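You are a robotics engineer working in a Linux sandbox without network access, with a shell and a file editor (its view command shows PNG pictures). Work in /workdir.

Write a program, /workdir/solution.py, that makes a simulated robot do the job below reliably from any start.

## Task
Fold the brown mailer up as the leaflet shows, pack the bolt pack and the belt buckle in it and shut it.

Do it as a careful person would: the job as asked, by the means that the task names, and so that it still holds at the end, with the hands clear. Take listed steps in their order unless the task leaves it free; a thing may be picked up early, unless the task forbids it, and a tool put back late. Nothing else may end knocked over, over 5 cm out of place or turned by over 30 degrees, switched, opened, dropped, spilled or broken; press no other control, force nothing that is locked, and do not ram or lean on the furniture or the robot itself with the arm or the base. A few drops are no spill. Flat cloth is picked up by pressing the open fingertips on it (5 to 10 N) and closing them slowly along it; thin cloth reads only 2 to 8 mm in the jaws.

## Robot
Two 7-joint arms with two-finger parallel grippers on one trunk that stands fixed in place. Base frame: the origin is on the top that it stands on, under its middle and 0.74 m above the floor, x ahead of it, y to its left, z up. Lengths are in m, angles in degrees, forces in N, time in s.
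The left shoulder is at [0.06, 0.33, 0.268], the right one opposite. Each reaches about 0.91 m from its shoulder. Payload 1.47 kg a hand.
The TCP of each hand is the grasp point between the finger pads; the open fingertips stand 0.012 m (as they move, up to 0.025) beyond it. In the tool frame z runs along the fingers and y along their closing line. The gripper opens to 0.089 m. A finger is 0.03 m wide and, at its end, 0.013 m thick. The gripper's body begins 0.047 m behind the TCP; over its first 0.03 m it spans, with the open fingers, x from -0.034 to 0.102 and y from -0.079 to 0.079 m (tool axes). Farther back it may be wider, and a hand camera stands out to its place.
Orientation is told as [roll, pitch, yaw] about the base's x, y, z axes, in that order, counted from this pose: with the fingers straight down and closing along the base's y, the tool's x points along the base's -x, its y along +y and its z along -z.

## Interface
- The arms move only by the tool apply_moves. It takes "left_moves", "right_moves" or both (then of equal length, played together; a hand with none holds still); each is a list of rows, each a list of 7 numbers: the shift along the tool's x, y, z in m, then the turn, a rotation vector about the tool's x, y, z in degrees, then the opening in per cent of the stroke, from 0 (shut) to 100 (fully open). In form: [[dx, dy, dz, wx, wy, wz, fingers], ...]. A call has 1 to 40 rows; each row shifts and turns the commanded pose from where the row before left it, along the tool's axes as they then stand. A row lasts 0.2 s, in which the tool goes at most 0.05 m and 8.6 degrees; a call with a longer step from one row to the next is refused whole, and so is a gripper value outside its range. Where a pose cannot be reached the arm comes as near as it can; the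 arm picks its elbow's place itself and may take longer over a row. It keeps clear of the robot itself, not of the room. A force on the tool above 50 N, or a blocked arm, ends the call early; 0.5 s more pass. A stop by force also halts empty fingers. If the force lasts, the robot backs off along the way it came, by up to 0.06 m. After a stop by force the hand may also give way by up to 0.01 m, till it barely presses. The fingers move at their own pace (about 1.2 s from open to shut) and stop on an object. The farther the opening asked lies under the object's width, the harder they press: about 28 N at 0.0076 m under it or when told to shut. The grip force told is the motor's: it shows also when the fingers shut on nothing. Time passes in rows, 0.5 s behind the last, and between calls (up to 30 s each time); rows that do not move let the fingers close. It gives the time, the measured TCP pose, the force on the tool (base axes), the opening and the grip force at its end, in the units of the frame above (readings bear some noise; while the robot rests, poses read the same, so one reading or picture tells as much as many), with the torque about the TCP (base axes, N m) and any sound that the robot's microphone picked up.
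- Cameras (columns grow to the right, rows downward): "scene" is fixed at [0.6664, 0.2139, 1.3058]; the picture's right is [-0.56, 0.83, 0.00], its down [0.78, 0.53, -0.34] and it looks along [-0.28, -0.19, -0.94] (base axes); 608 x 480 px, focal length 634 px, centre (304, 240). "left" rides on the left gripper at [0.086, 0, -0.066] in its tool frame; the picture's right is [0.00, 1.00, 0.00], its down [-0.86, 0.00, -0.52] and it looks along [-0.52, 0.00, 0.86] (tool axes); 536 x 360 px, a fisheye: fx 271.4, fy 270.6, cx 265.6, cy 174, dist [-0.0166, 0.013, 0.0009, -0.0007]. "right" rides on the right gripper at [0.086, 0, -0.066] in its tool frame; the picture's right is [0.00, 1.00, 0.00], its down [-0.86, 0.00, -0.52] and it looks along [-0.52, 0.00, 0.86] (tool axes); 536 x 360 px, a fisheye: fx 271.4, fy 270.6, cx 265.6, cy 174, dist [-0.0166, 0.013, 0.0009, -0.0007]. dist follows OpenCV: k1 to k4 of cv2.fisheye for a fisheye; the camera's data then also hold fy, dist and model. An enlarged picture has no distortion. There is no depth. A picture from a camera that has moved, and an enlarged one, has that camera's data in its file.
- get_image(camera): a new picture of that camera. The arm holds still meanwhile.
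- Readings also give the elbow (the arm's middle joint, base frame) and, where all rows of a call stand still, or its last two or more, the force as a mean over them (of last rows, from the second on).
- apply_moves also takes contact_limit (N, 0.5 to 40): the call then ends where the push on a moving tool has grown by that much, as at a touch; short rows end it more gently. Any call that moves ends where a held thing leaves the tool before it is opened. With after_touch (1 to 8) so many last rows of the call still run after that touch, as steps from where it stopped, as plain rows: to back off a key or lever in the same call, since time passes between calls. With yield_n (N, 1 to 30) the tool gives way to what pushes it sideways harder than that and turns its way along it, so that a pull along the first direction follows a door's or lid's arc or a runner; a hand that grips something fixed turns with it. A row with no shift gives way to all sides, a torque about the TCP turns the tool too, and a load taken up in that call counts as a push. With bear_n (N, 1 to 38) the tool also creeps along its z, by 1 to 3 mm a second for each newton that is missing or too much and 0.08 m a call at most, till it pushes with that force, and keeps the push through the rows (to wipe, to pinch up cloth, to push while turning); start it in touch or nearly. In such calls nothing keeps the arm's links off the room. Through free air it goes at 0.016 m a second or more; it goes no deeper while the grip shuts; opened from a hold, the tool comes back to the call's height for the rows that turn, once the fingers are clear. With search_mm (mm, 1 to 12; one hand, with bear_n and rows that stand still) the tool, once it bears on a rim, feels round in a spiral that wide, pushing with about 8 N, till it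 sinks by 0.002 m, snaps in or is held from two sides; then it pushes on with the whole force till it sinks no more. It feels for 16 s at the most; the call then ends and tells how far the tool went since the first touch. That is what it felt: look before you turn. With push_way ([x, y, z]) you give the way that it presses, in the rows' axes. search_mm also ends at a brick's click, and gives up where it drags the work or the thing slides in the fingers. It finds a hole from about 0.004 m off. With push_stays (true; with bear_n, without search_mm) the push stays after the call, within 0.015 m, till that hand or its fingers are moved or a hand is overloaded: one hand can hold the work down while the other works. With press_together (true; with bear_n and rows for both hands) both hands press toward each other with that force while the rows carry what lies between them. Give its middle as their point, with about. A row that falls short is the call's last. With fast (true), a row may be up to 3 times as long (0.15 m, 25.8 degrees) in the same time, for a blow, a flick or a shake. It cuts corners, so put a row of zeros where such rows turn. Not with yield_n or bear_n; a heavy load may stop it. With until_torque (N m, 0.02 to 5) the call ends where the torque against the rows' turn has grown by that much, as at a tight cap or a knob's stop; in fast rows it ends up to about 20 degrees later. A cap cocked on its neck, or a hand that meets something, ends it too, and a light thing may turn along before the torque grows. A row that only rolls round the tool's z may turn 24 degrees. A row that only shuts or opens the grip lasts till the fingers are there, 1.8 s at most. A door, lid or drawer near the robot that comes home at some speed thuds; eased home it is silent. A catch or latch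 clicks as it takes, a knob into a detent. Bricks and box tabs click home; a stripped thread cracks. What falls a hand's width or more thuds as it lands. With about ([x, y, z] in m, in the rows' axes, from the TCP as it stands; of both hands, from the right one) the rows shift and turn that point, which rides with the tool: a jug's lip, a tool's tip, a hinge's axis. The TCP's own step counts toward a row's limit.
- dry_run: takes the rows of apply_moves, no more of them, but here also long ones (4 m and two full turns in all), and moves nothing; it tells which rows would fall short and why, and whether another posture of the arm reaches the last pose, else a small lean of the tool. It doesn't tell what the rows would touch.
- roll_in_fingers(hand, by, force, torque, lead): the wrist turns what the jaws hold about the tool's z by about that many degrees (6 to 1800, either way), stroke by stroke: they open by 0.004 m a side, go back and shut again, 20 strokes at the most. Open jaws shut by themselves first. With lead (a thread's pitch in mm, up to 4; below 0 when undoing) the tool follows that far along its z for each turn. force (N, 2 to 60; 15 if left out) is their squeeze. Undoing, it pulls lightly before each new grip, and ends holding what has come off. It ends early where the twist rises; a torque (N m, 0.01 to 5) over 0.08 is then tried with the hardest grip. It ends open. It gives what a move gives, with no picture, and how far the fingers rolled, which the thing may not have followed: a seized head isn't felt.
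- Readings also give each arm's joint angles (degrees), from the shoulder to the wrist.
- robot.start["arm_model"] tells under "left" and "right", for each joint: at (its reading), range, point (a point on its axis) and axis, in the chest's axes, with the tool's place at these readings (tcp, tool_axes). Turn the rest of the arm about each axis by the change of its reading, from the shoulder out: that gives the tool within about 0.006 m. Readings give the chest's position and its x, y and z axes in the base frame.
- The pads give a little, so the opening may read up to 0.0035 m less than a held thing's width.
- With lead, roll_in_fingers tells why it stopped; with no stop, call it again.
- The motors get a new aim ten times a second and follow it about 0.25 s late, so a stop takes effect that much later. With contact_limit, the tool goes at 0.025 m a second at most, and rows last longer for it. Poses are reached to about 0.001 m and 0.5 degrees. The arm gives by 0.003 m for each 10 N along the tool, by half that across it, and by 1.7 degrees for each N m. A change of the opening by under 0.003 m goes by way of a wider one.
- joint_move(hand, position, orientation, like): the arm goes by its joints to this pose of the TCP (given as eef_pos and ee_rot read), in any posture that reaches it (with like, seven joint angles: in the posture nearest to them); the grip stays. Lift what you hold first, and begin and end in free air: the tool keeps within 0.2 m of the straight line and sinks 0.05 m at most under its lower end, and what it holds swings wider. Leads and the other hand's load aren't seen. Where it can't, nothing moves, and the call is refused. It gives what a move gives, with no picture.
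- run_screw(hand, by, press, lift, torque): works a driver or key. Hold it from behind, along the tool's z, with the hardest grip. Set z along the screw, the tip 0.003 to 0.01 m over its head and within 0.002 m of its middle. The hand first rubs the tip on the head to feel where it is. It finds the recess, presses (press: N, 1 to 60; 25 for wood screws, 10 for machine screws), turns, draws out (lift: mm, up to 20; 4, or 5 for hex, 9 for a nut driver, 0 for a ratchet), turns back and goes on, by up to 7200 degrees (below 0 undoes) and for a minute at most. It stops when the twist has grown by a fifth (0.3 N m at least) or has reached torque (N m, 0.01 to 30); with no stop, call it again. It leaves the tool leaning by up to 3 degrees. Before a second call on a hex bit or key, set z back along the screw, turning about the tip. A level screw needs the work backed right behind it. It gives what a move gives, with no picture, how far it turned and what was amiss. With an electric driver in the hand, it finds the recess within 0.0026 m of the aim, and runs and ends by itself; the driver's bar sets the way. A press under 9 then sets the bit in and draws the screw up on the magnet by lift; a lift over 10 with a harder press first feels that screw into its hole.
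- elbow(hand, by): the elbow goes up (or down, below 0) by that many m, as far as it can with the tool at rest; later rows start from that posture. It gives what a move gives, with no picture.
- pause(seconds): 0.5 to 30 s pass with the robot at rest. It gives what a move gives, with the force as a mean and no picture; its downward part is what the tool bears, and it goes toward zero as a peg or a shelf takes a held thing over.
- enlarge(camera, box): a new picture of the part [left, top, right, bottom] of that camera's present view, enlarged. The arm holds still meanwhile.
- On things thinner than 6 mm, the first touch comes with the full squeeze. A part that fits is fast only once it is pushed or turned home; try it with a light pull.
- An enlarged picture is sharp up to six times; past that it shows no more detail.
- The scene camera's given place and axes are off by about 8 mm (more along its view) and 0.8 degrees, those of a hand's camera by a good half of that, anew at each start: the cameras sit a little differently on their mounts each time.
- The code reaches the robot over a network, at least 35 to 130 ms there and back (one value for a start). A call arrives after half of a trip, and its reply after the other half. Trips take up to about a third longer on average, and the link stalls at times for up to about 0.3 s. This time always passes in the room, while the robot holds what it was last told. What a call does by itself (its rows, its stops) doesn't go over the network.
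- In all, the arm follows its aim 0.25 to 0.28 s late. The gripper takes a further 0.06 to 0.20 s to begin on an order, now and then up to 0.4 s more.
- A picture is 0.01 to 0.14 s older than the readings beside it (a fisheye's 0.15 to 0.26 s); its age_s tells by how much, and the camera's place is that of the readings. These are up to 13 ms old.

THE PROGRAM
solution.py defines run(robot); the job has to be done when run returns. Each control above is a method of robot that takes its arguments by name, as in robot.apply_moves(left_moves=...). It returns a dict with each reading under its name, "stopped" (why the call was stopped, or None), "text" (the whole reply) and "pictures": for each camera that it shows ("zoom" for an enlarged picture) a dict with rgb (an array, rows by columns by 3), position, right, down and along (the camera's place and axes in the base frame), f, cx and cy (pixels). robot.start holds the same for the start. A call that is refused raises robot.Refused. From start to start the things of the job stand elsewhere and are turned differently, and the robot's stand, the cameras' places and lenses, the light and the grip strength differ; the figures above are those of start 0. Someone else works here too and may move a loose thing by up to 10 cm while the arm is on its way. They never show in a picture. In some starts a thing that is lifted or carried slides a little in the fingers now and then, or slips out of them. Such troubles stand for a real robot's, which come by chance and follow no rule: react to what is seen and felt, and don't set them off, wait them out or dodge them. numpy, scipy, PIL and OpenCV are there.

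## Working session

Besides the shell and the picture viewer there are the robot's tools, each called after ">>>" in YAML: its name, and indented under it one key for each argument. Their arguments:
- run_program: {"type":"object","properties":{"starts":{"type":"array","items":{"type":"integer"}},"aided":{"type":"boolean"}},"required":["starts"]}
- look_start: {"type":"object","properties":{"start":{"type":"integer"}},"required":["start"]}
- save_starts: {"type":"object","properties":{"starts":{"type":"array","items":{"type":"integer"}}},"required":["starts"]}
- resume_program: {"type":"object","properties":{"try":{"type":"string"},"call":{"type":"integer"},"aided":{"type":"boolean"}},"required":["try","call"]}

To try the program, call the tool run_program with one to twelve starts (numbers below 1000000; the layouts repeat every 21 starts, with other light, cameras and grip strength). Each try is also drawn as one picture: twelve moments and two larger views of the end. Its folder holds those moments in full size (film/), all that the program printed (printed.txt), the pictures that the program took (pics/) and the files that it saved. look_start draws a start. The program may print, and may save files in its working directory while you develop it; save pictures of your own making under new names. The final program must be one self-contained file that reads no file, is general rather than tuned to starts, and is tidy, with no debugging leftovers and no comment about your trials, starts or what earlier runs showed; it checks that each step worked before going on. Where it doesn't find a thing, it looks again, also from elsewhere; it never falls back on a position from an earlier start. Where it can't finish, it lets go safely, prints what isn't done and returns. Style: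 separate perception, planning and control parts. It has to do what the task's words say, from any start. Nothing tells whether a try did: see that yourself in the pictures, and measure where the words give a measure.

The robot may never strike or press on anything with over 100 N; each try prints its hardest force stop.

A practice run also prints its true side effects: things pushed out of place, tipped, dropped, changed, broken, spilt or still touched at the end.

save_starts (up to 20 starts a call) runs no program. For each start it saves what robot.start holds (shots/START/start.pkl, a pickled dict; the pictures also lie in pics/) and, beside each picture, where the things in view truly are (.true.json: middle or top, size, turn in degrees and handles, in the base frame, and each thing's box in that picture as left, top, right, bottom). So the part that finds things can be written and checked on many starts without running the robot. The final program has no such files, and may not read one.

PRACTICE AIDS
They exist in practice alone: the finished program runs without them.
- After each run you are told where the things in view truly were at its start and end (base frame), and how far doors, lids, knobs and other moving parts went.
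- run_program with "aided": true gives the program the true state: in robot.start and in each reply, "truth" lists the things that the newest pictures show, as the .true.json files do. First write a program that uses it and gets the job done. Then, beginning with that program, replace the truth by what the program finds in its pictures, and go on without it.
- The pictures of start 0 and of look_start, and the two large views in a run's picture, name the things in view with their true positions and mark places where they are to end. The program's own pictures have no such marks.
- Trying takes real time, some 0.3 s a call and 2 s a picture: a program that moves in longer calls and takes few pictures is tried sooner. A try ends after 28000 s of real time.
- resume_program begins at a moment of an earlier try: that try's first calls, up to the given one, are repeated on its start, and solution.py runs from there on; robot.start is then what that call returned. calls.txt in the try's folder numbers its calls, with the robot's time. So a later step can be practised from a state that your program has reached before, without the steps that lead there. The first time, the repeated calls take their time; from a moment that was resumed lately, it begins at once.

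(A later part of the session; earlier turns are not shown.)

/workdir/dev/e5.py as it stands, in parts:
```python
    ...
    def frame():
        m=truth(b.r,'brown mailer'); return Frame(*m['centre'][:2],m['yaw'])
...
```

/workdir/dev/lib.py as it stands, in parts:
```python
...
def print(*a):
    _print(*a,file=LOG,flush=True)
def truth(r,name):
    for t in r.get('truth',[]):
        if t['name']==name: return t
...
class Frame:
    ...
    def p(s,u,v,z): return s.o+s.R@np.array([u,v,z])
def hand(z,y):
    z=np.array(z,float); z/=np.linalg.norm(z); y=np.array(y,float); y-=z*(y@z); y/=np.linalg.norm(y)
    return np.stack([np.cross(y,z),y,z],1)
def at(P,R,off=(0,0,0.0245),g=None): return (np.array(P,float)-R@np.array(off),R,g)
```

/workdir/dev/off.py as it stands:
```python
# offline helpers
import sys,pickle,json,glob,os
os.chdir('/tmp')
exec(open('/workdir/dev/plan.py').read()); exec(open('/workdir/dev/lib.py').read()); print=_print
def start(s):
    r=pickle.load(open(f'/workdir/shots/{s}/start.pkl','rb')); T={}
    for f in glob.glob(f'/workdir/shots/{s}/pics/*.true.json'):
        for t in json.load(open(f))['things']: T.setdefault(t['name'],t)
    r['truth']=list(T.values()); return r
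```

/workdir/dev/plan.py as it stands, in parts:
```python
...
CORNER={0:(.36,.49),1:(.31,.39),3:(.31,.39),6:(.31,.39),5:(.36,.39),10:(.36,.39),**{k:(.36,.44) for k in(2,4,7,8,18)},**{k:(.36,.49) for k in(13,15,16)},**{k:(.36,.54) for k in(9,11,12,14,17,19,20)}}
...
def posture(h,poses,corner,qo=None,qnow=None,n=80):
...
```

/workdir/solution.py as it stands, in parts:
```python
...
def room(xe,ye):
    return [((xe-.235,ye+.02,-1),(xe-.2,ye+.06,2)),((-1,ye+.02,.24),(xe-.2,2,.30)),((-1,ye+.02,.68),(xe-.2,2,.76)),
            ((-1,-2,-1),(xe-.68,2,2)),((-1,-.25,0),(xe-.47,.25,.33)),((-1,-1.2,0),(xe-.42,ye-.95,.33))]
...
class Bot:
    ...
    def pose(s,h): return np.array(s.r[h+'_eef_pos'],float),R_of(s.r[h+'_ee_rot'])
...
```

View /workdir/pics/blank.png

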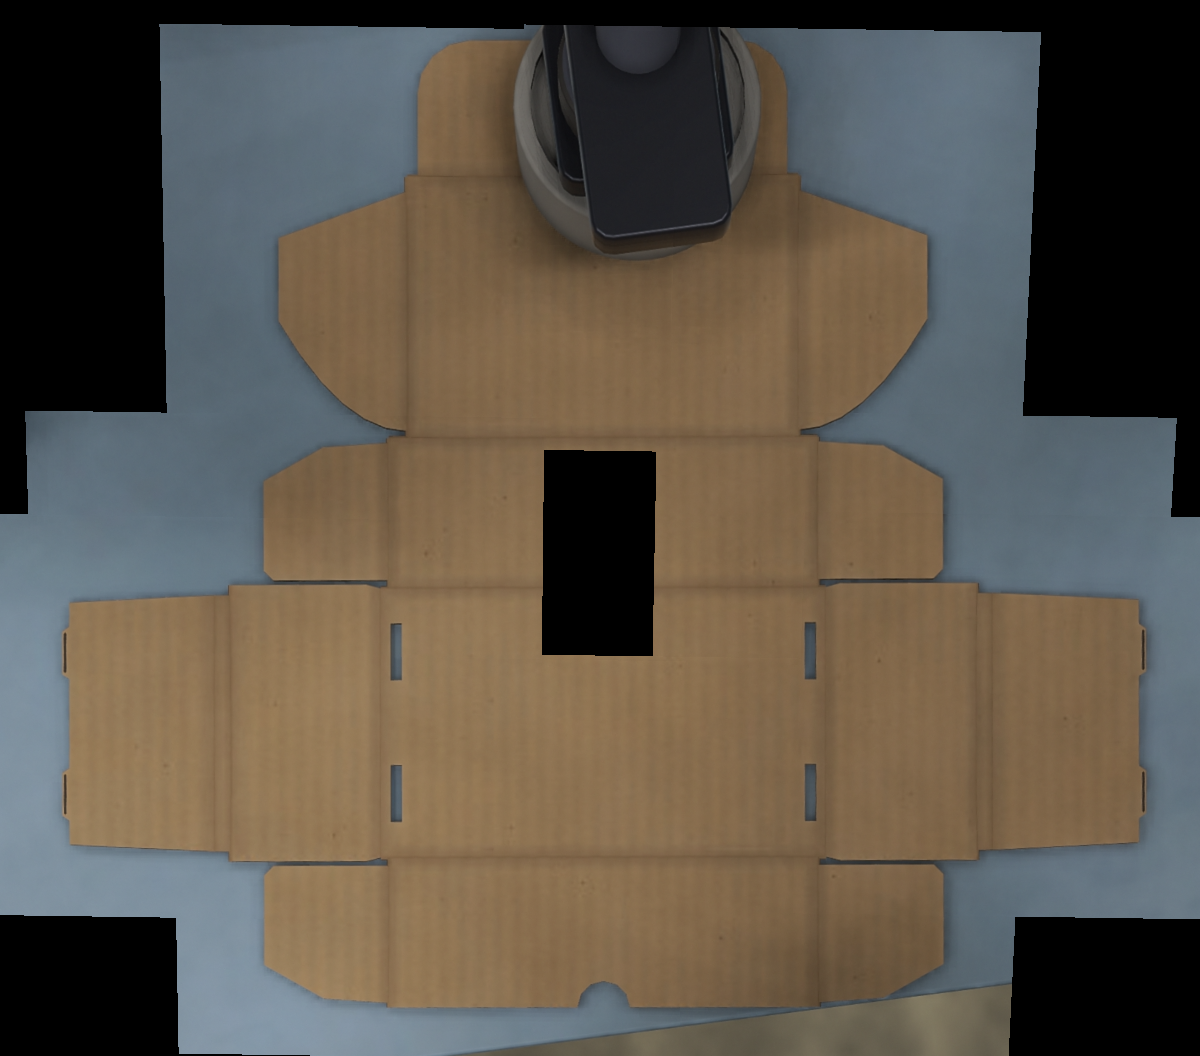

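```bash
cd /workdir
sed -n '/^def run/,$p' runs/005_start11/solution.py; cat runs/005_start11/log.txt | cut -c1-220 | head -30
```

```text
def run(robot):
    b=Bot(robot)
    m=truth(b.r,'brown mailer'); M=Frame(*m['centre'][:2],m['yaw'])
    R=M.R@hand((0,0,-1),(1,0,0))
    T=(0,0,0.012)
    b.move(left=[at(M.p(0,0,0.15),R,T,100),at(M.p(0,0,0.005),R,T,100)])
    b.still('left',5,bear_n=15); b.show('bear',['left'])
    z=b.pose('left')[0][2]-0.012
    M2=Frame(0.27,0.0,90); R2=M2.R@hand((0,0,-1),(1,0,0))
    for f in(0.33,0.66,1):
        Mi=Frame(*(M.o+(M2.o-M.o)*f)[:2],M.yaw+(90-M.yaw)*f)
        z=b.pose('left')[0][2]-0.012
        b.move(left=[at(Mi.p(0,0,z),Mi.R@hand((0,0,-1),(1,0,0)),T,100)],step=0.004,turn=2,bear_n=15); b.show('drag',['left']); print(angles(b.r),b.r['left_wrist_torque'])
    b.move(left=[at(M2.p(0,0,0.05),R2,T),at(M2.p(0,0,0.05),R2,T,0)])
    r=zoom(robot,M2.p(0,0,0),0.2); print(angles(r))
    m=truth(r,'brown mailer'); M=Frame(*m['centre'][:2],m['yaw'])
    Rp=M.R@hand((-0.35,0,-1),(1,0,0))
    Rw=M.R@hand((0,0,-1),(1,0,0))
    b.move(left=[at(M.p(0.05,0,0.03),Rp,g=0),at(M.p(0.05,0,0.008),Rp)],right=[at(M.p(-0.245,0,0.1),Rw,g=0),at(M.p(-0.245,0,0.01),Rw)])
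    b.still('left',5,bear_n=15,push_stays=True); b.show('pin')
    print(b.r['left_joint angles'],b.r['right_joint angles'])
    E=(0,0.008,0.0245)
    b.move(right=[at(M.p(-0.235,0,-0.005),Rw,E)],contact_limit=1.5,step=0.001); b.show('table')
    z=b.pose('right')[0][2]-0.0245+0.0006
    b.move(right=[at(M.p(-0.235,0,z),Rw,E)])
    b.move(right=[at(M.p(-0.21,0,z),Rw,E)],contact_limit=3,step=0.001); b.show('edge')
    p=M.R.T@(b.pose('right')[0]+Rw@np.array(E)-M.o); print('edge at',p)
    L=-p[0]-0.0933-0.001
    for a in(0,2,5,10,20,30,45,60):
        t=np.radians(a)
        b.move(right=[at(M.p(-0.0933-L*np.cos(t)*(1-0.0005*a),0,z+L*np.sin(t)*0.9),Rw,E)],step=0.004); b.show(f'a{a}',['right']); print(angles(b.r))
        if a in(10,60): r=zoom(robot,M.p(-0.1,0,0.04),0.13); print(angles(r))
    p,R=b.cmd['right']
    b.move(right=[(p+M.R@[-0.06,0,0],R)],step=0.01); print(angles(b.r))
    r=robot.pause(seconds=3); print(angles(r))
    r=zoom(robot,M.p(-0.1,0,0.04),0.13); print(angles(r))
bear l t4.5 [0.2384 0.0427 0.0149] [  0.1   0.  -26.9] err [0. 0. 0.] F [-2.7  3.6 14.5] w 0.0895 
drag l t6.1 [0.2485 0.029  0.014 ] [  0.6  -0.1 -18.3] err [0. 0. 0.] F [-2.7  3.6 14.6] w 0.0904 
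M[0.244, 0.033, 0.002] y65.0 t0 bw=0 fw=0 lbe=0 lfe=0 liw=-0 low=0 lwt=-0 l=-0 rbe=0 rfe=0 row=1 rwt=-0 [0.35, -0.05, -0.03]
   ! stops so far: 1, the hardest at 50 N | stopped in row 2 (left hand): the force on the tool passed its limit at 50 N (the readings are from after the stop); the commanded pose is now the measured one
drag l t6.8 [0.2491 0.0292 0.0149] [  0.6  -0.1 -18.1] err [0. 0. 0.] F [ 0.2 -0.1  2. ] w 0.0894 stopped in row 2 (
M[0.244, 0.033, 0.002] y65.0 t0 bw=0 fw=0 lbe=0 lfe=0 liw=-0 low=0 lwt=-0 l=-0 rbe=0 rfe=0 row=0 rwt=-0 [-0.1, 0.02, 0.02]
   ! stops so far: 2, the hardest at 50 N | stopped in row 6 (left hand): the force on the tool passed its limit at 50 N (the readings are from after the stop); the commanded pose is now the measured one
drag l t8.5 [0.2567 0.0175 0.0147] [  0.9   0.  -11.1] err [0. 0. 0.] F [0.4 0.4 1.7] w 0.0895 stopped in row 6 (
M[0.249, 0.025, 0.002] y68.0 t0 bw=0 fw=0 lbe=0 lfe=0 liw=-0 low=0 lwt=-0 l=-0 rbe=1 rfe=0 row=0 rwt=-0 [-0.11, -0.02, 0.08]
   ! stops so far: 2, the hardest at 50 N
M[0.249, 0.025, 0.002] y68.0 t0 bw=0 fw=0 lbe=0 lfe=0 liw=-0 low=0 lwt=-0 l=-0 rbe=1 rfe=0 row=0 rwt=-0
   ! right hand out of reach, approached as far as the arm can: row 10 (row 10: the arm would meet the robot's body; short by 0.024 m and 0.0 degrees) | stops so far: 2, the hardest at 50 N
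   OFF ['left', 'right']
   ! stops so far: 2, the hardest at 50 N
pin l t15.4 [0.2695 0.0713 0.0263] [-19.1   0.  -22. ] err [0. 0. 0.] F [-3.3  8.6 22.8] w 0.0 
pin r t15.4 [ 0.1565 -0.2012  0.1192] [ -0.1  -0.2 -22. ] err [0.2 0.5 0.7] F [0.  0.  1.1] w 0.0 
[130.4, -15.2, -89.7, 162.7, 14.5, 11.8, -176.1] [37.7, -74.9, 20.9, 181.1, 20.9, 73.9, -120.7]
   ! stops so far: 2, the hardest at 50 N
   OFF ['right']
table l t24.0 [0.2697 0.071  0.027 ] [-19.2  -0.2 -22. ] err [ 0.2 -0.3  0.7] F [-1.   2.5 14.3] w 0.0 
table r t24.0 [ 0.1565 -0.2012  0.1191] [ -0.1  -0.1 -22. ] err [0. 0. 0.] F [-0.1 -0.7  0.1] w 0.0 
   ! stops so far: 2, the hardest at 50 N
   ! stops so far: 2, the hardest at 50 N
edge l t30.4 [0.2698 0.0709 0.027 ] [-19.2  -0.2 -22. ] err [ 0.3 -0.4  0.7] F [-1.9  2.1 13.7] w 0.0 
edge r t30.4 [ 0.1668 -0.1779  0.1199] [  0.2   0.2 -22. ] err [-0.5 -0.8  0.2] F [-0.1  1.   0.1] w 0.0 
edge at [-0.2109  0.0002  0.0954]
   ! stops so far: 2, the hardest at 50 N
a0 r t31.1 [ 0.168  -0.1775  0.1196] [  0.2   0.3 -22. ] err [ 0.6 -0.4 -0.1] F [-0.1  0.7  0. ] w 0.0 
M[0.25, 0.022, 0.002] y68.0 t0 bw=0 fw=0 lbe=0 lfe=0 liw=-0 low=0 lwt=-0 rbe=0 rfe=0 riw=-0 row=0 rwt=-0
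   ! stops so far: 2, the hardest at 50 N
```

```bash
cd /workdir; cat > dev/t1.py <<'E'
exec(open('/workdir/dev/off.py').read())
def wallgrip(M,u,th,s,rt=.033,dz=0):
    t=np.radians(th); d=np.array([0,-np.cos(t),np.sin(t)]); n=np.array([0,np.sin(t),np.cos(t)])
    return at(M.p(*(np.array([u,-.0565,.0015+dz])+d*rt)),M.R@hand(-d,s*n))
for st in range(21):
    r=start(st); m=truth(r,'brown mailer'); C=CORNER[st]; x,y=m['centre'][:2]; yaw=m['yaw']
    u=.06 if yaw<90 else -.06
    M=Frame(x,y,yaw); tip=min(M.p(u+e,-.0565-.033,0)[0] for e in(-.015,.015)); dx=max(0,C[0]+.006-tip)
    M=Frame(x+dx,y,yaw); A=Frame(C[0]-.06,.06,180); out=[]
    for s in(1,-1):
        w=[wallgrip(M,u,0,s,.1)]+[wallgrip(M,u,t,s) for t in(0,30,60,100,80)]
        p0=M.p(u,-.0565,0); p1=A.p(u,-.0565,0)
        for f in(.25,.5,.75,1):
            F=Frame(0,0,yaw+(180-yaw)*f); F.o=p0+(p1-p0)*f-F.p(u,-.0565,0); w.append(wallgrip(F,u,80,s))
        w+=[wallgrip(A,u,t,s) for t in(105,130,85)]
        for h in('right','left'):
            q,sc,c=posture(h,w,C,None,n=60); out.append('%s%+d %.3f %s'%(h[0],s,sc,np.round(q).astype(int) if q is not None and sc>0 and h=='right' else ''))
    print(st,yaw,'dx %.3f'%dx,' | '.join(out))
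E
time python3 dev/t1.py
```

```text
0 83.0 dx 0.024 r+1 -1.000  | l+1 -1.000  | r-1 -1.000  | l-1 -1.000 
1 68.0 dx 0.040 r+1 0.016 [-16  84  39  68  10 112 133] | l+1 -1.000  | r-1 0.009 [ -5  78  21  68  23 116 -57] | l-1 -1.000 
2 83.0 dx 0.032 r+1 -1.000  | l+1 -1.000  | r-1 -1.000  | l-1 -1.000 
3 119.0 dx 0.049 r+1 -1.000  | l+1 0.022  | r-1 -1.000  | l-1 -1.000 
4 122.0 dx 0.019 r+1 -1.000  | l+1 0.038  | r-1 -1.000  | l-1 -1.000 
5 83.0 dx 0.025 r+1 -1.000  | l+1 -1.000  | r-1 -1.000  | l-1 -1.000 
6 119.0 dx 0.053 r+1 -1.000  | l+1 0.002  | r-1 -1.000  | l-1 -1.000 
7 63.0 dx 0.065 r+1 0.024 [ 19  89 -24  43  69 136 119] | l+1 -1.000  | r-1 0.027 [-15 100  60  49  -2 116 -33] | l-1 -1.000 
8 60.0 dx 0.069 r+1 0.024 [ 20  86 -26  51  69 134 116] | l+1 -1.000  | r-1 0.019 [-19  98  58  57  -1 110 -33] | l-1 -1.000 
9 118.0 dx 0.050 r+1 -1.000  | l+1 0.040  | r-1 -1.000  | l-1 -1.000 
10 105.0 dx 0.033 r+1 -1.000  | l+1 -1.000  | r-1 -1.000  | l-1 -1.000 
11 63.0 dx 0.028 r+1 -1.000  | l+1 -1.000  | r-1 -1.000  | l-1 -1.000 
12 95.0 dx 0.075 r+1 -1.000  | l+1 -1.000  | r-1 -1.000  | l-1 -1.000 
13 70.0 dx 0.042 r+1 -1.000  | l+1 -1.000  | r-1 -1.000  | l-1 -1.000 
14 71.0 dx 0.051 r+1 -1.000  | l+1 -1.000  | r-1 -1.000  | l-1 -1.000 
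15 55.0 dx 0.024 r+1 0.023 [ 23  81 -26  60  72 130 114] | l+1 -1.000  | r-1 0.015 [-17  87  44  66  15 103 -41] | l-1 -1.000 
16 106.0 dx 0.056 r+1 -1.000  | l+1 -1.000  | r-1 -1.000  | l-1 -1.000 
17 75.0 dx 0.058 r+1 -1.000  | l+1 -1.000  | r-1 -1.000  | l-1 -1.000 
18 54.0 dx 0.070 r+1 0.025 [ 22  81 -29  64  70 132 110] | l+1 -1.000  | r-1 0.024 [-30  96  59  70  -2 102 -32] | l-1 -1.000 
19 70.0 dx 0.060 r+1 -1.000  | l+1 -1.000  | r-1 -1.000  | l-1 -1.000 
20 103.0 dx 0.008 r+1 -1.000  | l+1 -1.000  | r-1 -1.000  | l-1 -1.000 
real	0m5.339s
user	0m5.128s
sys	0m0.285s
```

```bash
cd /workdir; cat > dev/t1.py <<'E'
exec(open('/workdir/dev/off.py').read())
def wallgrip(M,u,th,s,sk,back=0,rt=.036,dz=0):
    t=np.radians(th); d=np.array([0,-np.cos(t),np.sin(t)]); n=np.array([0,np.sin(t),np.cos(t)]); k=np.radians(sk)
    z=-(d*np.cos(k)+np.array([1,0,0])*np.sin(k))
    return at(M.p(*(np.array([u,-.0565,.0015+dz])+d*rt-z*back)),M.R@hand(z,s*n))
for st in range(21):
    r=start(st); m=truth(r,'brown mailer'); C=CORNER[st]; x,y=m['centre'][:2]; yaw=m['yaw']
    u=.06 if yaw<90 else -.06
    M=Frame(x,y,yaw); tip=M.p(u,-.0565-.036,0)[0]; dx=max(0,C[0]+.016-tip)
    M=Frame(x+dx,y,yaw); A=Frame(C[0]-.06,.06,180); out=[]
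    for h in('right','left'):
      for az in (30,45):
        sk=(az if h=='left' else -az)-(yaw-90)
        if abs(sk)>50: continue
        res=[]
        for s in(1,-1):
            w=[wallgrip(M,u,0,s,sk,.05)]+[wallgrip(M,u,t,s,sk) for t in(0,30,60,100,80)]
            q0,sc0,c=posture(h,w,C,None,n=60)
            p0=M.p(u,-.0565,0); p1=A.p(u,-.0565,0)
            for f in(.25,.5,.75,1):
                F=Frame(0,0,yaw+(180-yaw)*f); F.o=p0+(p1-p0)*f-F.p(u,-.0565,0); w.append(wallgrip(F,u,80,s,sk))
            w+=[wallgrip(A,u,t,s,sk) for t in(105,130,85)]
            q,sc,c=posture(h,w,C,None,n=60); res.append('%3d/%3d'%(max(sc0*1000,-99),max(sc*1000,-99)))
        out.append('%s az%d sk%3d %s'%(h[0],az,sk,' '.join(res)))
    print('%2d %3d'%(st,yaw),'dx %.3f'%dx,' | '.join(out))
E
time python3 dev/t1.py
```

```text
 0  83 dx 0.029 r az30 sk-23  19/ 19  40/ 13 | r az45 sk-38  40/ 37  40/ 13 | l az30 sk 37  38/-42  40/-40
 1  68 dx 0.042 r az30 sk -8  33/ 23  40/ 23 | r az45 sk-23  15/ 15  14/  8
 2  83 dx 0.037 r az30 sk-23  39/ 21  40/ 16 | r az45 sk-38  40/ 40  40/ 12 | l az30 sk 37  40/-99  40/-40
 3 119 dx 0.049 l az30 sk  1  40/ 20   1/-99 | l az45 sk 16  28/  4  -8/-99
 4 122 dx 0.019 l az30 sk -2  40/ 36  27/-99 | l az45 sk 13  37/ 19  37/-99
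 5  83 dx 0.030 r az30 sk-23  40/ 21  40/ 17 | r az45 sk-38  40/ 40  40/ 13 | l az30 sk 37  35/-42  33/-40
 6 119 dx 0.053 l az30 sk  1  40/ -3   3/-99 | l az45 sk 16  29/  0  -7/-99
 7  63 dx 0.065 r az30 sk -3  40/ 32  40/ 17 | r az45 sk-18  16/ 16  34/ 16
 8  60 dx 0.069 r az30 sk  0  38/ 24  40/ 17 | r az45 sk-15  27/ 27  40/ 16
 9 118 dx 0.050 l az30 sk  2  40/ 40  40/-99 | l az45 sk 17  31/  9  35/-99
10 105 dx 0.036 r az30 sk-45  40/ 40  37/ 36 | l az30 sk 15  30/ 11  27/-99 | l az45 sk 30  13/  8  15/  4
11  63 dx 0.028 r az30 sk -3  19/ 19  40/ 15 | r az45 sk-18  20/ 20  31/ 16
12  95 dx 0.081 r az30 sk-35  40/ 40  40/ 17 | r az45 sk-50  40/ 40  24/ 16 | l az30 sk 25  40/  9  40/  8 | l az45 sk 40  40/ 11  40/  6
13  70 dx 0.044 r az30 sk-10  40/ 40  40/ 21 | r az45 sk-25  13/ 13  26/  9 | l az30 sk 50  19/-99  40/-99
14  71 dx 0.053 r az30 sk-11  27/ 27  39/ 15 | r az45 sk-26  13/ 13  20/  9 | l az30 sk 49  21/-99  40/-99
15  55 dx 0.023 r az30 sk  5  31/  7  40/ 24 | r az45 sk-10  40/ 40  38/ 16
16 106 dx 0.059 r az30 sk-46  40/ 40  38/ 14 | l az30 sk 14  40/ 16  24/-99 | l az45 sk 29  40/ 12  40/ 13
17  75 dx 0.061 r az30 sk-15 -99/-99 -99/-99 | r az45 sk-30  15/ 15  23/ 13 | l az30 sk 45  18/-99  40/-99
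18  54 dx 0.069 r az30 sk  6  27/  7  40/ 31 | r az45 sk -9  40/ 40  40/ 15
19  70 dx 0.062 r az30 sk-10  27/ 27  36/ 14 | r az45 sk-25  17/ 17  24/  7 | l az30 sk 50  20/-99  40/-99
20 103 dx 0.011 r az30 sk-43  40/ 40  33/ 19 | l az30 sk 17  40/ 12  25/-99 | l az45 sk 32  40/  8  40/  9
real	0m23.764s
user	0m23.234s
sys	0m0.604s
```

```bash
mkdir -p /workdir/src; cd /workdir; cat > src/a_base.py <<'E'
"""Folds a roll-end mailer, packs a bolt pack and a belt buckle in it and shuts it."""
import cv2
import numpy as np
from scipy import ndimage
from scipy.spatial.transform import Rotation

OTHER = {'left': 'right', 'right': 'left'}
UP = np.array([0., 0., 1.])


class Trouble(Exception):
    """A step cannot be done, or did not work."""


# ====================================================================== geometry

def sin(deg):
    return np.sin(np.radians(deg))


def cos(deg):
    return np.cos(np.radians(deg))


def unit(v):
    v = np.asarray(v, float)
    return v / np.linalg.norm(v)


def turn(axis, deg):
    return Rotation.from_rotvec(unit(axis) * np.radians(deg)).as_matrix()


def wrap(deg):
    return (deg + 180) % 360 - 180


def bearing(azimuth, elevation):
    return np.array([cos(azimuth) * cos(elevation), sin(azimuth) * cos(elevation), sin(elevation)])


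class Frame:
    """A frame on the table top. With side = -1 its first axis is mirrored."""

    def __init__(self, x, y, yaw, side=1):
        self.x, self.y, self.yaw = x, y, yaw
        self.origin = np.array([x, y, 0.])
        self.axes = turn(UP, yaw) * [side, 1, 1]

    def mirrored(self, side):
        return Frame(self.x, self.y, self.yaw, side)

    def to_base(self, points):
        return np.asarray(points, float) @ self.axes.T + self.origin

    def from_base(self, points):
        return (np.asarray(points, float) - self.origin) @ self.axes

    def hand(self, tip, back, closing, width=0.):
        """The hand whose fingertips flank `tip`, with its wrist towards `back`, open by `width`."""
        z = -unit(self.axes @ back)
        y = self.axes @ closing
        y = unit(y - z * (y @ z))
        return Hand(self.to_base(tip) - z * finger_reach(width), np.stack([np.cross(y, z), y, z], 1), width)


STROKE = 0.089
FINGERS_DOWN = np.diag([-1., 1., -1.])


def finger_reach(width):
    """How far the fingertips stand beyond the TCP; the fingers swing on parallel links."""
    swing = (width / 2 - 0.009) / 0.055
    return 0.012 + 0.055 * (np.sqrt(1 - swing ** 2) - 0.7644)


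class Hand:
    """A pose of the TCP with an opening of the fingers."""

    def __init__(self, p, R, width):
        self.p, self.R, self.width = np.asarray(p, float), R, width

    def shifted(self, by):
        return Hand(self.p + by, self.R, self.width)

    def backed(self, by):
        return self.shifted(-by * self.R[:, 2])

    def opened(self, width):
        return Hand(self.p, self.R, width)

    def flipped(self):
        return Hand(self.p, self.R * [-1, -1, 1], self.width)


def between(path, step, swing):
    """The path cut into pieces no longer than `step` and `swing`, without its first pose."""
    out = []
    for a, b in zip(path, path[1:]):
        spin = Rotation.from_matrix(a.R.T @ b.R).as_rotvec()
        n = max(1, int(np.ceil(max(np.linalg.norm(b.p - a.p) / step, np.degrees(np.linalg.norm(spin)) / swing) - 1e-6)))
        out += [Hand(a.p + (b.p - a.p) * i / n, a.R @ Rotation.from_rotvec(spin * i / n).as_matrix(), b.width)
                for i in range(1, n + 1)]
    return out
E
cat > src/b_arm.py <<'E'


# ====================================================================== planning: the arms

# The right arm stretched upwards, from its shoulder; the left arm is its mirror image.
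JOINT_POINTS = np.array([[0, 0, 0], [0, 0, 0], [0, 0, .293], [.0525, 0, .293], [-.025, 0, .6355],
                         [-.025, 0, .6355], [-.101, 0, .7325]])
TCP_POINT, TCP_AXES = np.array([-.101, 0, .8825]), np.diag([-1., -1., 1.])
JOINT_LOW = np.array([-175, -116, -175, -3, -175, -95, -175.])
JOINT_HIGH = np.array([175, 118, 175, 181, 175, 178, 175.])
SHOULDER = {'left': np.array([.06, .33, .268]), 'right': np.array([.06, -.33, .268])}
# Spheres that cover the links (link, x, y, z, radius) and the hand (x, y, z, radius in tool axes).
LINK_SPHERES = np.array([
    [0, 0, 0, -.22, .052], [0, 0, 0, -.15, .048], [1, 0, 0, -.07, .047], [1, 0, 0, 0, .047], [1, 0, .03, 0, .047],
    [2, 0, .08, 0, .047], [2, 0, .085, .06, .042], [2, 0, .075, .11, .047], [2, 0, .03, .14, .045],
    [2, 0, 0, .17, .045], [3, 0, 0, .21, .042], [3, .025, .005, .255, .043], [3, .0525, .02, .293, .045],
    [3, .0525, -.02, .293, .045], [4, .0525, -.085, .293, .048], [4, .015, -.09, .33, .048],
    [4, -.02, -.08, .37, .048], [4, -.025, -.02, .4, .042], [4, -.025, 0, .44, .04], [4, -.025, 0, .48, .04],
    [5, -.025, -.01, .5, .04], [5, -.025, -.045, .54, .032], [5, -.025, -.058, .59, .03],
    [5, -.025, -.045, .6355, .04], [6, -.025, .015, .6355, .042], [6, -.06, .01, .6355, .042],
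    [6, -.101, 0, .625, .042], [6, -.101, 0, .68, .04], [6, -.101, 0, .73, .04]])
HAND_SPHERES = np.array([
    [0, 0, -.115, .04], [0, .022, -.075, .032], [0, -.022, -.075, .032], [0, .07, -.053, .014],
    [0, -.07, -.053, .014], [0, .055, -.07, .014], [0, -.055, -.07, .014], [.088, 0, -.07, .018],
    [.06, 0, -.095, .012], [-.058, 0, -.1, .025], [0, 0, -.03, .025], [0, 0, .005, .018]])
RADIUS = np.r_[LINK_SPHERES[:, 4], HAND_SPHERES[:, 3]]
LINK = np.r_[LINK_SPHERES[:, 0], np.full(len(HAND_SPHERES), 7)].astype(int)
FINGER = np.arange(len(LINK)) >= len(LINK) - 2


def handedness(arm):
    return -1 if arm == 'left' else 1


def chain(arm, joints):
    """Rotation and shift of each link for a batch of postures."""
    q = np.radians(np.atleast_2d(joints))
    R, t = np.empty((8, len(q), 3, 3)), np.empty((8, len(q), 3))
    R[0], t[0] = np.eye(3), SHOULDER[arm]
    for i in range(7):
        step, c, s = np.zeros((len(q), 3, 3)), np.cos(q[:, i]), np.sin(q[:, i])
        a, b, s = (0, 1, s * handedness(arm)) if i % 2 == 0 else (2, 0, s)
        step[:, a, a], step[:, b, b], step[:, b, a], step[:, a, b], step[:, 3 - a - b, 3 - a - b] = c, c, s, -s, 1
        R[i + 1] = R[i] @ step
        t[i + 1] = t[i] + (R[i] - R[i + 1]) @ JOINT_POINTS[i]
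    return R, t


def tool_pose(arm, joints):
    R, t = chain(arm, joints)
    return R[7] @ TCP_POINT + t[7], R[7] @ TCP_AXES


def solve(arm, hand, joints, rounds):
    """Least-motion inverse kinematics from a batch of postures; also tells which of them arrive."""
    q = np.array(np.atleast_2d(joints), float)
    for k in range(rounds + 1):
        R, t = chain(arm, q)
        tcp = R[7] @ TCP_POINT + t[7]
        miss = np.c_[hand.p - tcp, .3 * Rotation.from_matrix(hand.R @ (R[7] @ TCP_AXES).transpose(0, 2, 1)).as_rotvec()]
        worst = np.abs(miss).max(1)
        if k == rounds or worst.max() < 2e-4:
            return q, worst < 6e-4
        axes = np.stack([R[i][:, :, 1] if i % 2 else R[i][:, :, 2] * handedness(arm) for i in range(7)], 1)
        levers = tcp[:, None] - np.stack([R[i] @ JOINT_POINTS[i] + t[i] for i in range(7)], 1)
        J = np.concatenate([np.cross(axes, levers), .3 * axes], 2)
        dq = (J @ np.linalg.solve(J.transpose(0, 2, 1) @ J + 1e-5 * np.eye(6), miss[..., None]))[..., 0]
        dq *= np.minimum(1, .4 / (np.abs(dq).max(1, keepdims=True) + 1e-9))
        q = np.clip(q + np.degrees(dq), JOINT_LOW, JOINT_HIGH)


def spheres(arm, joints):
    R, t = chain(arm, joints)
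    centres = np.vstack([LINK_SPHERES[:, 1:4] * [1, handedness(arm), 1], TCP_POINT + HAND_SPHERES[:, :3] @ TCP_AXES.T])
    return np.einsum('knij,kj->nki', R[LINK], centres) + t[LINK].transpose(1, 0, 2)


def box_gap(centres, low, high):
    outside = np.maximum(np.asarray(low) - centres, centres - np.asarray(high))
    return np.linalg.norm(np.maximum(outside, 0), axis=-1) + np.minimum(outside.max(-1), 0)


def sphere_gap(a, radius_a, b, radius_b):
    square = (a * a).sum(-1)[:, :, None] + (b * b).sum(-1)[:, None] - 2 * a @ b.transpose(0, 2, 1)
    return (np.sqrt(np.maximum(square, 0)) - radius_a[:, None] - radius_b).min((1, 2))


class Room:
    """What the arms have to keep clear of, told from the table's front left corner."""

    def __init__(self, front, end):
        self.front, self.end = front, end
        self.fixed = [((front - .235, end + .02, -1), (front - .2, end + .06, 2)),        # shelf post
                      ((-1, end + .02, .24), (front - .2, 2, .30)),                       # shelf boards
                      ((-1, end + .02, .68), (front - .2, 2, .76)),
                      ((-1, -2, -1), (front - .68, 2, 2)),                                # wall
                      ((-1, -.25, -1), (front - .47, .25, .33)),                          # leaflets
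                      ((-1, -1.2, -1), (front - .42, end - .95, .33)),
                      ((-.02, -.02, -1), (.02, .02, 1.2)), ((-.07, -.035, -1), (.075, .035, .115))]   # trunk
        self.table = ((-1, -2, -.1), (front, end, .035))
        self.work = []

    def gap(self, arm, joints, other, working=False):
        """The least clearance in each posture. A working hand may be at the table and at the work."""
        c = spheres(arm, joints)
        moving, near = LINK >= 2, (LINK >= 3) & ((LINK < 7) | (not working))
        gaps = [(box_gap(c[:, moving], *box) - RADIUS[moving]).min(1) for box in self.fixed]
        gaps.append((box_gap(c[:, near], *self.table) - RADIUS[near]).min(1))
        gaps += [(box_gap(frame.from_base(c[:, near]), *box) - RADIUS[near]).min(1) for frame, box in self.work]
        for a, b in ((LINK >= 5, LINK <= 2), (LINK == 7, (LINK == 3) | (LINK == 4))):
            gaps.append(sphere_gap(c[:, a], RADIUS[a], c[:, b], RADIUS[b]))
        if other is not None:
            gaps.append(sphere_gap(c[:, moving], RADIUS[moving], spheres(OTHER[arm], other), RADIUS))
        return np.min(gaps, 0)


def follow(arm, joints, path):
    """The postures along a path of the hand, for a batch of first postures."""
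    track, arrived = [], True
    for hand in [path[0]] + between(path, .04, 14):
        joints, good = solve(arm, hand, joints, 5)
        track.append(joints)
        arrived = arrived & good
    return np.array(track), arrived


def comfort(room, arm, track, other):
    """A length that grows with clearance and with the distance from joint limits and from a straight wrist or elbow."""
    gap = room.gap(arm, track.reshape(-1, 7), other, working=True).reshape(track.shape[:2]).min(0)
    slack = np.minimum(track - JOINT_LOW, JOINT_HIGH - track) + [0, 0, 0, 12, 0, 0, 0]
    slack = np.minimum(slack.min(2), np.minimum(np.abs(track[..., 5]), track[..., 3] - 15)).min(0)
    return np.minimum(np.minimum(gap, .0016 * slack), .04)


def best_postures(room, arm, paths, now, other, tries=70):
    """(comfort, path, first posture, last posture) for ways to work along one of the paths, the best first."""
    seeds = np.random.default_rng(0).uniform([-90, -50, -90, 60, -170, -70, -150], [110, 80, 150, 160, 170, 130, 150], (tries, 7))
    seeds[:tries // 2, 4] *= .35
    seeds[:tries // 2, 5] = 65
    seeds[0] = now
    found = []
    for path in paths:
        first, good = solve(arm, path[0], seeds, 30)
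        if good.any():
            track, good = follow(arm, first[good], path)
            track = track[:, good]
            if good.any():
                found += [(c, path, a, b) for c, a, b in zip(comfort(room, arm, track, other), track[0], track[-1])]
    return sorted(found, key=lambda f: 2.5e-5 * np.linalg.norm(f[2] - now) - f[0])


def route(room, arm, start, goal, other):
    """Postures through which straight joint moves lead clear from start to goal, or None."""
    ends = np.array([start, goal])
    end_gaps = room.gap(arm, ends, other)

    def free(a, b):
        line = np.linspace(a, b, int(np.abs(b - a).max() / 3) + 3)
        tcp = tool_pose(arm, line)[0]
        chord = np.linspace(tcp[0], tcp[-1], len(tcp))
        if np.linalg.norm(tcp - chord, axis=1).max() > .17 or tcp[:, 2].min() < min(tcp[0, 2], tcp[-1, 2]) - .04:
            return False
        away = np.abs(line[:, None] - ends).max(2)
        wanted = np.minimum(.03, (end_gaps - .003 + .0005 * away).min(1))
        return bool((room.gap(arm, line, other) > wanted).all())

    rng = np.random.default_rng(0)
    trees = [[[start]], [[goal]]]
    way = [start, goal] if free(start, goal) else None
    for k in range(1500):
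        if way:
            break
        grown, far = trees[k % 2], trees[1 - k % 2]
        aim = np.clip(ends[rng.integers(2)] + rng.normal(size=7) * rng.uniform(15, 70), JOINT_LOW + 8, JOINT_HIGH - 8)
        branch = min(grown, key=lambda b: np.linalg.norm(b[-1] - aim))
        tip = branch[-1] + (aim - branch[-1]) * min(1, rng.uniform(15, 70) / np.linalg.norm(aim - branch[-1]))
        if not free(branch[-1], tip):
            continue
        grown.append(branch + [tip])
        meeting = min(far, key=lambda b: np.linalg.norm(b[-1] - tip))
        steps = list(np.linspace(tip, meeting[-1], int(np.linalg.norm(meeting[-1] - tip) / 70) + 2))
        if all(free(a, b) for a, b in zip(steps, steps[1:])):
            way = (branch + steps[:-1] + meeting[::-1])[::-1 if k % 2 else 1]
    if way is None:
        return None
    short, i = [], 0
    while i < len(way) - 1:
        i = next(j for j in range(len(way) - 1, i, -1) if j == i + 1 or free(way[i], way[j]))
        short.append(way[i])
    return short
E
cat > src/e_control.py <<'E'


# ====================================================================== control

class Arms:
    """Moves the arms and keeps the newest readings."""

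    def __init__(self, robot, room):
        self.robot, self.room, self.reply = robot, room, robot.start
        self.aim = {}
        for arm in OTHER:
            self.aim[arm] = self.measured(arm)
        self.pinning = set()

    def measured(self, arm):
        R = Rotation.from_euler('xyz', self.reply[arm + '_ee_rot'], degrees=True).as_matrix() @ FINGERS_DOWN
        width = self.aim[arm].width if arm in self.aim else self.opening(arm)
        return Hand(self.reply[arm + '_eef_pos'], R, width)

    def joints(self, arm):
        return np.array(self.reply[arm + '_joint angles'], float)

    def opening(self, arm):
        return float(np.clip(self.reply[arm + '_gripper_width'], 0, STROKE))

    def force(self, arm):
        return np.array(self.reply[arm + '_ft_force'], float)

    def move(self, arm, path, step=.04, swing=8, **options):
        """Takes the hand along the path. Tells whether a touch, where one was asked for, ended the move."""
        hands = between([self.aim[arm]] + list(path), step, swing)
        for k in range(0, len(hands), 40):
            rows = []
            for hand in hands[k:k + 40]:
                last, self.aim[arm] = self.aim[arm], hand
                spin = np.degrees(Rotation.from_matrix(last.R.T @ hand.R).as_rotvec())
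                rows.append([float(x) for x in (*last.R.T @ (hand.p - last.p), *spin, min(100, 100 * hand.width / STROKE))])
            self.reply = self.robot.apply_moves(**{arm + '_moves': rows}, **options)
            stopped = self.reply['stopped'] or ''
            short = np.linalg.norm(self.measured(arm).p - self.aim[arm].p) > .007 and 'bear_n' not in options
            if stopped or short or 'bear_n' in options:
                self.aim[arm] = self.measured(arm)
            if 'changed by as much' in stopped:
                return True
            if stopped or short:
                raise Trouble(f'the {arm} arm did not get through: {stopped or "it fell short"}')
        return False

    def grip(self, arm, width):
        self.move(arm, [self.aim[arm].opened(width)])

    def prepare(self, arm, path, either_way=True):
        """Brings the hand to the first pose of a path, in a posture that suits all of it.

        Gives the path, turned by half a turn about the fingers if that suits the arm better."""
        paths = [path, [hand.flipped() for hand in path]] if either_way else [path]
        now, other = self.joints(arm), self.joints(OTHER[arm])
        for score, path, first, _ in best_postures(self.room, arm, paths, now, other)[:6]:
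            way = route(self.room, arm, now, first, other) if score > .004 else None
            if way:
                trace('prepare', arm, np.round(first), '%.3f' % score, len(way))
                for posture in way[:-1]:
                    p, R = tool_pose(arm, posture)
                    self.swing(arm, Hand(p[0], R[0], self.aim[arm].width), posture)
                self.swing(arm, path[0].opened(self.aim[arm].width), first)
                return path
        raise Trouble(f'the {arm} arm finds no way to its work')

    def swing(self, arm, hand, posture):
        angles = Rotation.from_matrix(hand.R @ FINGERS_DOWN).as_euler('xyz', degrees=True)
        self.reply = self.robot.joint_move(hand=arm, position=hand.p.tolist(), orientation=angles.tolist(), like=posture.tolist())
        self.aim[arm] = hand
        if self.reply['stopped']:
            self.aim[arm] = self.measured(arm)
            raise Trouble(f'the {arm} arm was stopped on its way: {self.reply["stopped"]}')

    def pin(self, arm, newtons):
        """Presses the fingers on what lies just before them, and leaves them pressing."""
        self.move(arm, [self.aim[arm]] * 2, bear_n=newtons, push_stays=True)
        self.pinning.add(arm)

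    def unpin(self, arm):
        self.pinning.discard(arm)
        self.reply = self.robot.apply_moves(**{arm + '_moves': [[0, 0, -.012, 0, 0, 0, 100 * self.aim[arm].width / STROKE]] * 2})
        self.aim[arm] = self.measured(arm)
E
cat > dev/dbg.py <<'E'


LOG = open('log.txt', 'w')
np.set_printoptions(precision=4, suppress=True, linewidth=200)
def trace(*a):
    print(*a, file=LOG, flush=True)
def truth(r, name):
    for t in r.get('truth', []):
        if t['name'] == name: return t
SHORT = lambda n: ''.join(w[0] for w in n.replace('brown mailer ', '').split())
def state(r):
    m = truth(r, 'brown mailer')
    return 't%.0f ' % r['t'] + (f"M{m['centre']} y{m['yaw']:.0f} t{m['tilt']} " if m else '') + ' '.join(f"{SHORT(t['name'])}={t['now']:.0f}" for t in sorted(r.get('truth', []), key=lambda t: t['name']) if 'now' in t and abs(t['now']) > 0.9 and 'mailer' in t['name'])
def true_frame(r):
    m = truth(r, 'brown mailer'); return Frame(*m['centre'][:2], m['yaw'])
CAM = {}
def zoom(robot, X, rad):
    if not CAM: CAM.update(robot.start['pictures']['scene'] if 'scene' in robot.start.get('pictures', {}) else robot.get_image(camera='scene')['pictures']['scene'])
    p = CAM; d = np.array(X) - p['position']; z = d @ p['along']
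    c = np.array([p['cx'] + p['f'] * (d @ p['right']) / z, p['cy'] + p['f'] * (d @ p['down']) / z]); h = min(239, rad * p['f'] / np.linalg.norm(d)); w = h * 608 / 480
    c = np.clip(c, [w, h], [608 - w, 480 - h])
    return robot.enlarge(camera='scene', box=[int(c[0] - w), int(c[1] - h), int(c[0] + w), int(c[1] + h)])
E
cat > dev/mk.sh <<'E'
#!/bin/bash
cd /workdir; cat src/[a-f]_*.py dev/dbg.py dev/$1.py > solution.py
E
cat > dev/off.py <<'E'
# offline helpers
import sys,pickle,json,glob,os
os.chdir('/tmp')
for f in sorted(glob.glob('/workdir/src/[a-f]_*.py'))+['/workdir/dev/dbg.py']: exec(compile(open(f).read(),f,'exec'))
trace=print
CORNER={0:(.36,.49),1:(.31,.39),3:(.31,.39),6:(.31,.39),5:(.36,.39),10:(.36,.39),**{k:(.36,.44) for k in(2,4,7,8,18)},**{k:(.36,.49) for k in(13,15,16)},**{k:(.36,.54) for k in(9,11,12,14,17,19,20)}}
def start(s):
    r=pickle.load(open(f'/workdir/shots/{s}/start.pkl','rb')); T={}
    for f in glob.glob(f'/workdir/shots/{s}/pics/*.true.json')+glob.glob(f'/workdir/shots/{(s+21)%42}/pics/*.true.json'):
        for t in json.load(open(f))['things']: T.setdefault(t['name'],t)
    r['truth']=list(T.values()); return r
E
python3 - <<'E'
exec(open('/workdir/dev/off.py').read())
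for s in (14,19,2,3):
    r=start(s)
    for h in OTHER:
        p,R=tool_pose(h,r[h+'_joint angles']); print(s,h,p[0]-r[h+'_eef_pos'],r[h+'_eef_pos'],r[h+'_ee_rot'],r[h+'_joint angles'])
print([s for s in range(40) if truth(start(s),'brown mailer') is None])
E
```

```text
14 left [ 0.0003 -0.0002  0.0002] [0.4386, 0.4335, 0.2923] [0.0, 0.0, 0.0] [-27.0, -17.0, 10.3, 123.4, 3.1, 73.3, 161.9]
14 right [-0.0001 -0.0004 -0.0001] [0.3892, -0.0443, 0.2784] [0.0, 0.0, 0.0] [37.2, -8.1, 3.5, 117.4, 0.5, 70.7, -139.5]
19 left [ 0.0001 -0.0002 -0.0001] [0.3538, 0.2986, 0.3353] [0.0, 0.0, 0.0] [53.5, -44.5, -30.9, 129.9, -21.1, 90.2, -149.8]
19 right [0.     0.0005 0.0002] [0.39, -0.0355, 0.2945] [0.0, 0.0, 0.0] [38.2, -7.1, 3.4, 113.7, 0.4, 73.3, -138.6]
2 left [-0.     -0.0001 -0.0001] [0.5244, 0.0931, 0.2608] [0.0, 0.0, 0.0] [4.1, 9.6, 24.9, 100.8, -4.3, 70.5, -149.9]
2 right [-0.0003  0.0001 -0.0002] [0.4239, -0.2693, 0.3098] [0.0, 0.0, 0.0] [85.8, -46.3, -53.1, 122.1, -35.3, 90.1, -136.8]
3 left [-0.0002 -0.     -0.0002] [0.5504, -0.0076, 0.2498] [0.0, 0.0, 0.0] [17.0, 25.9, 23.2, 81.0, -10.3, 75.2, -139.3]
3 right [-0.0002 -0.0001 -0.0002] [0.0682, -0.7304, 0.2863] [0.0, 0.0, 0.0] [-89.4, -15.0, 0.5, 122.9, 0.1, 72.1, 91.1]
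[]
```

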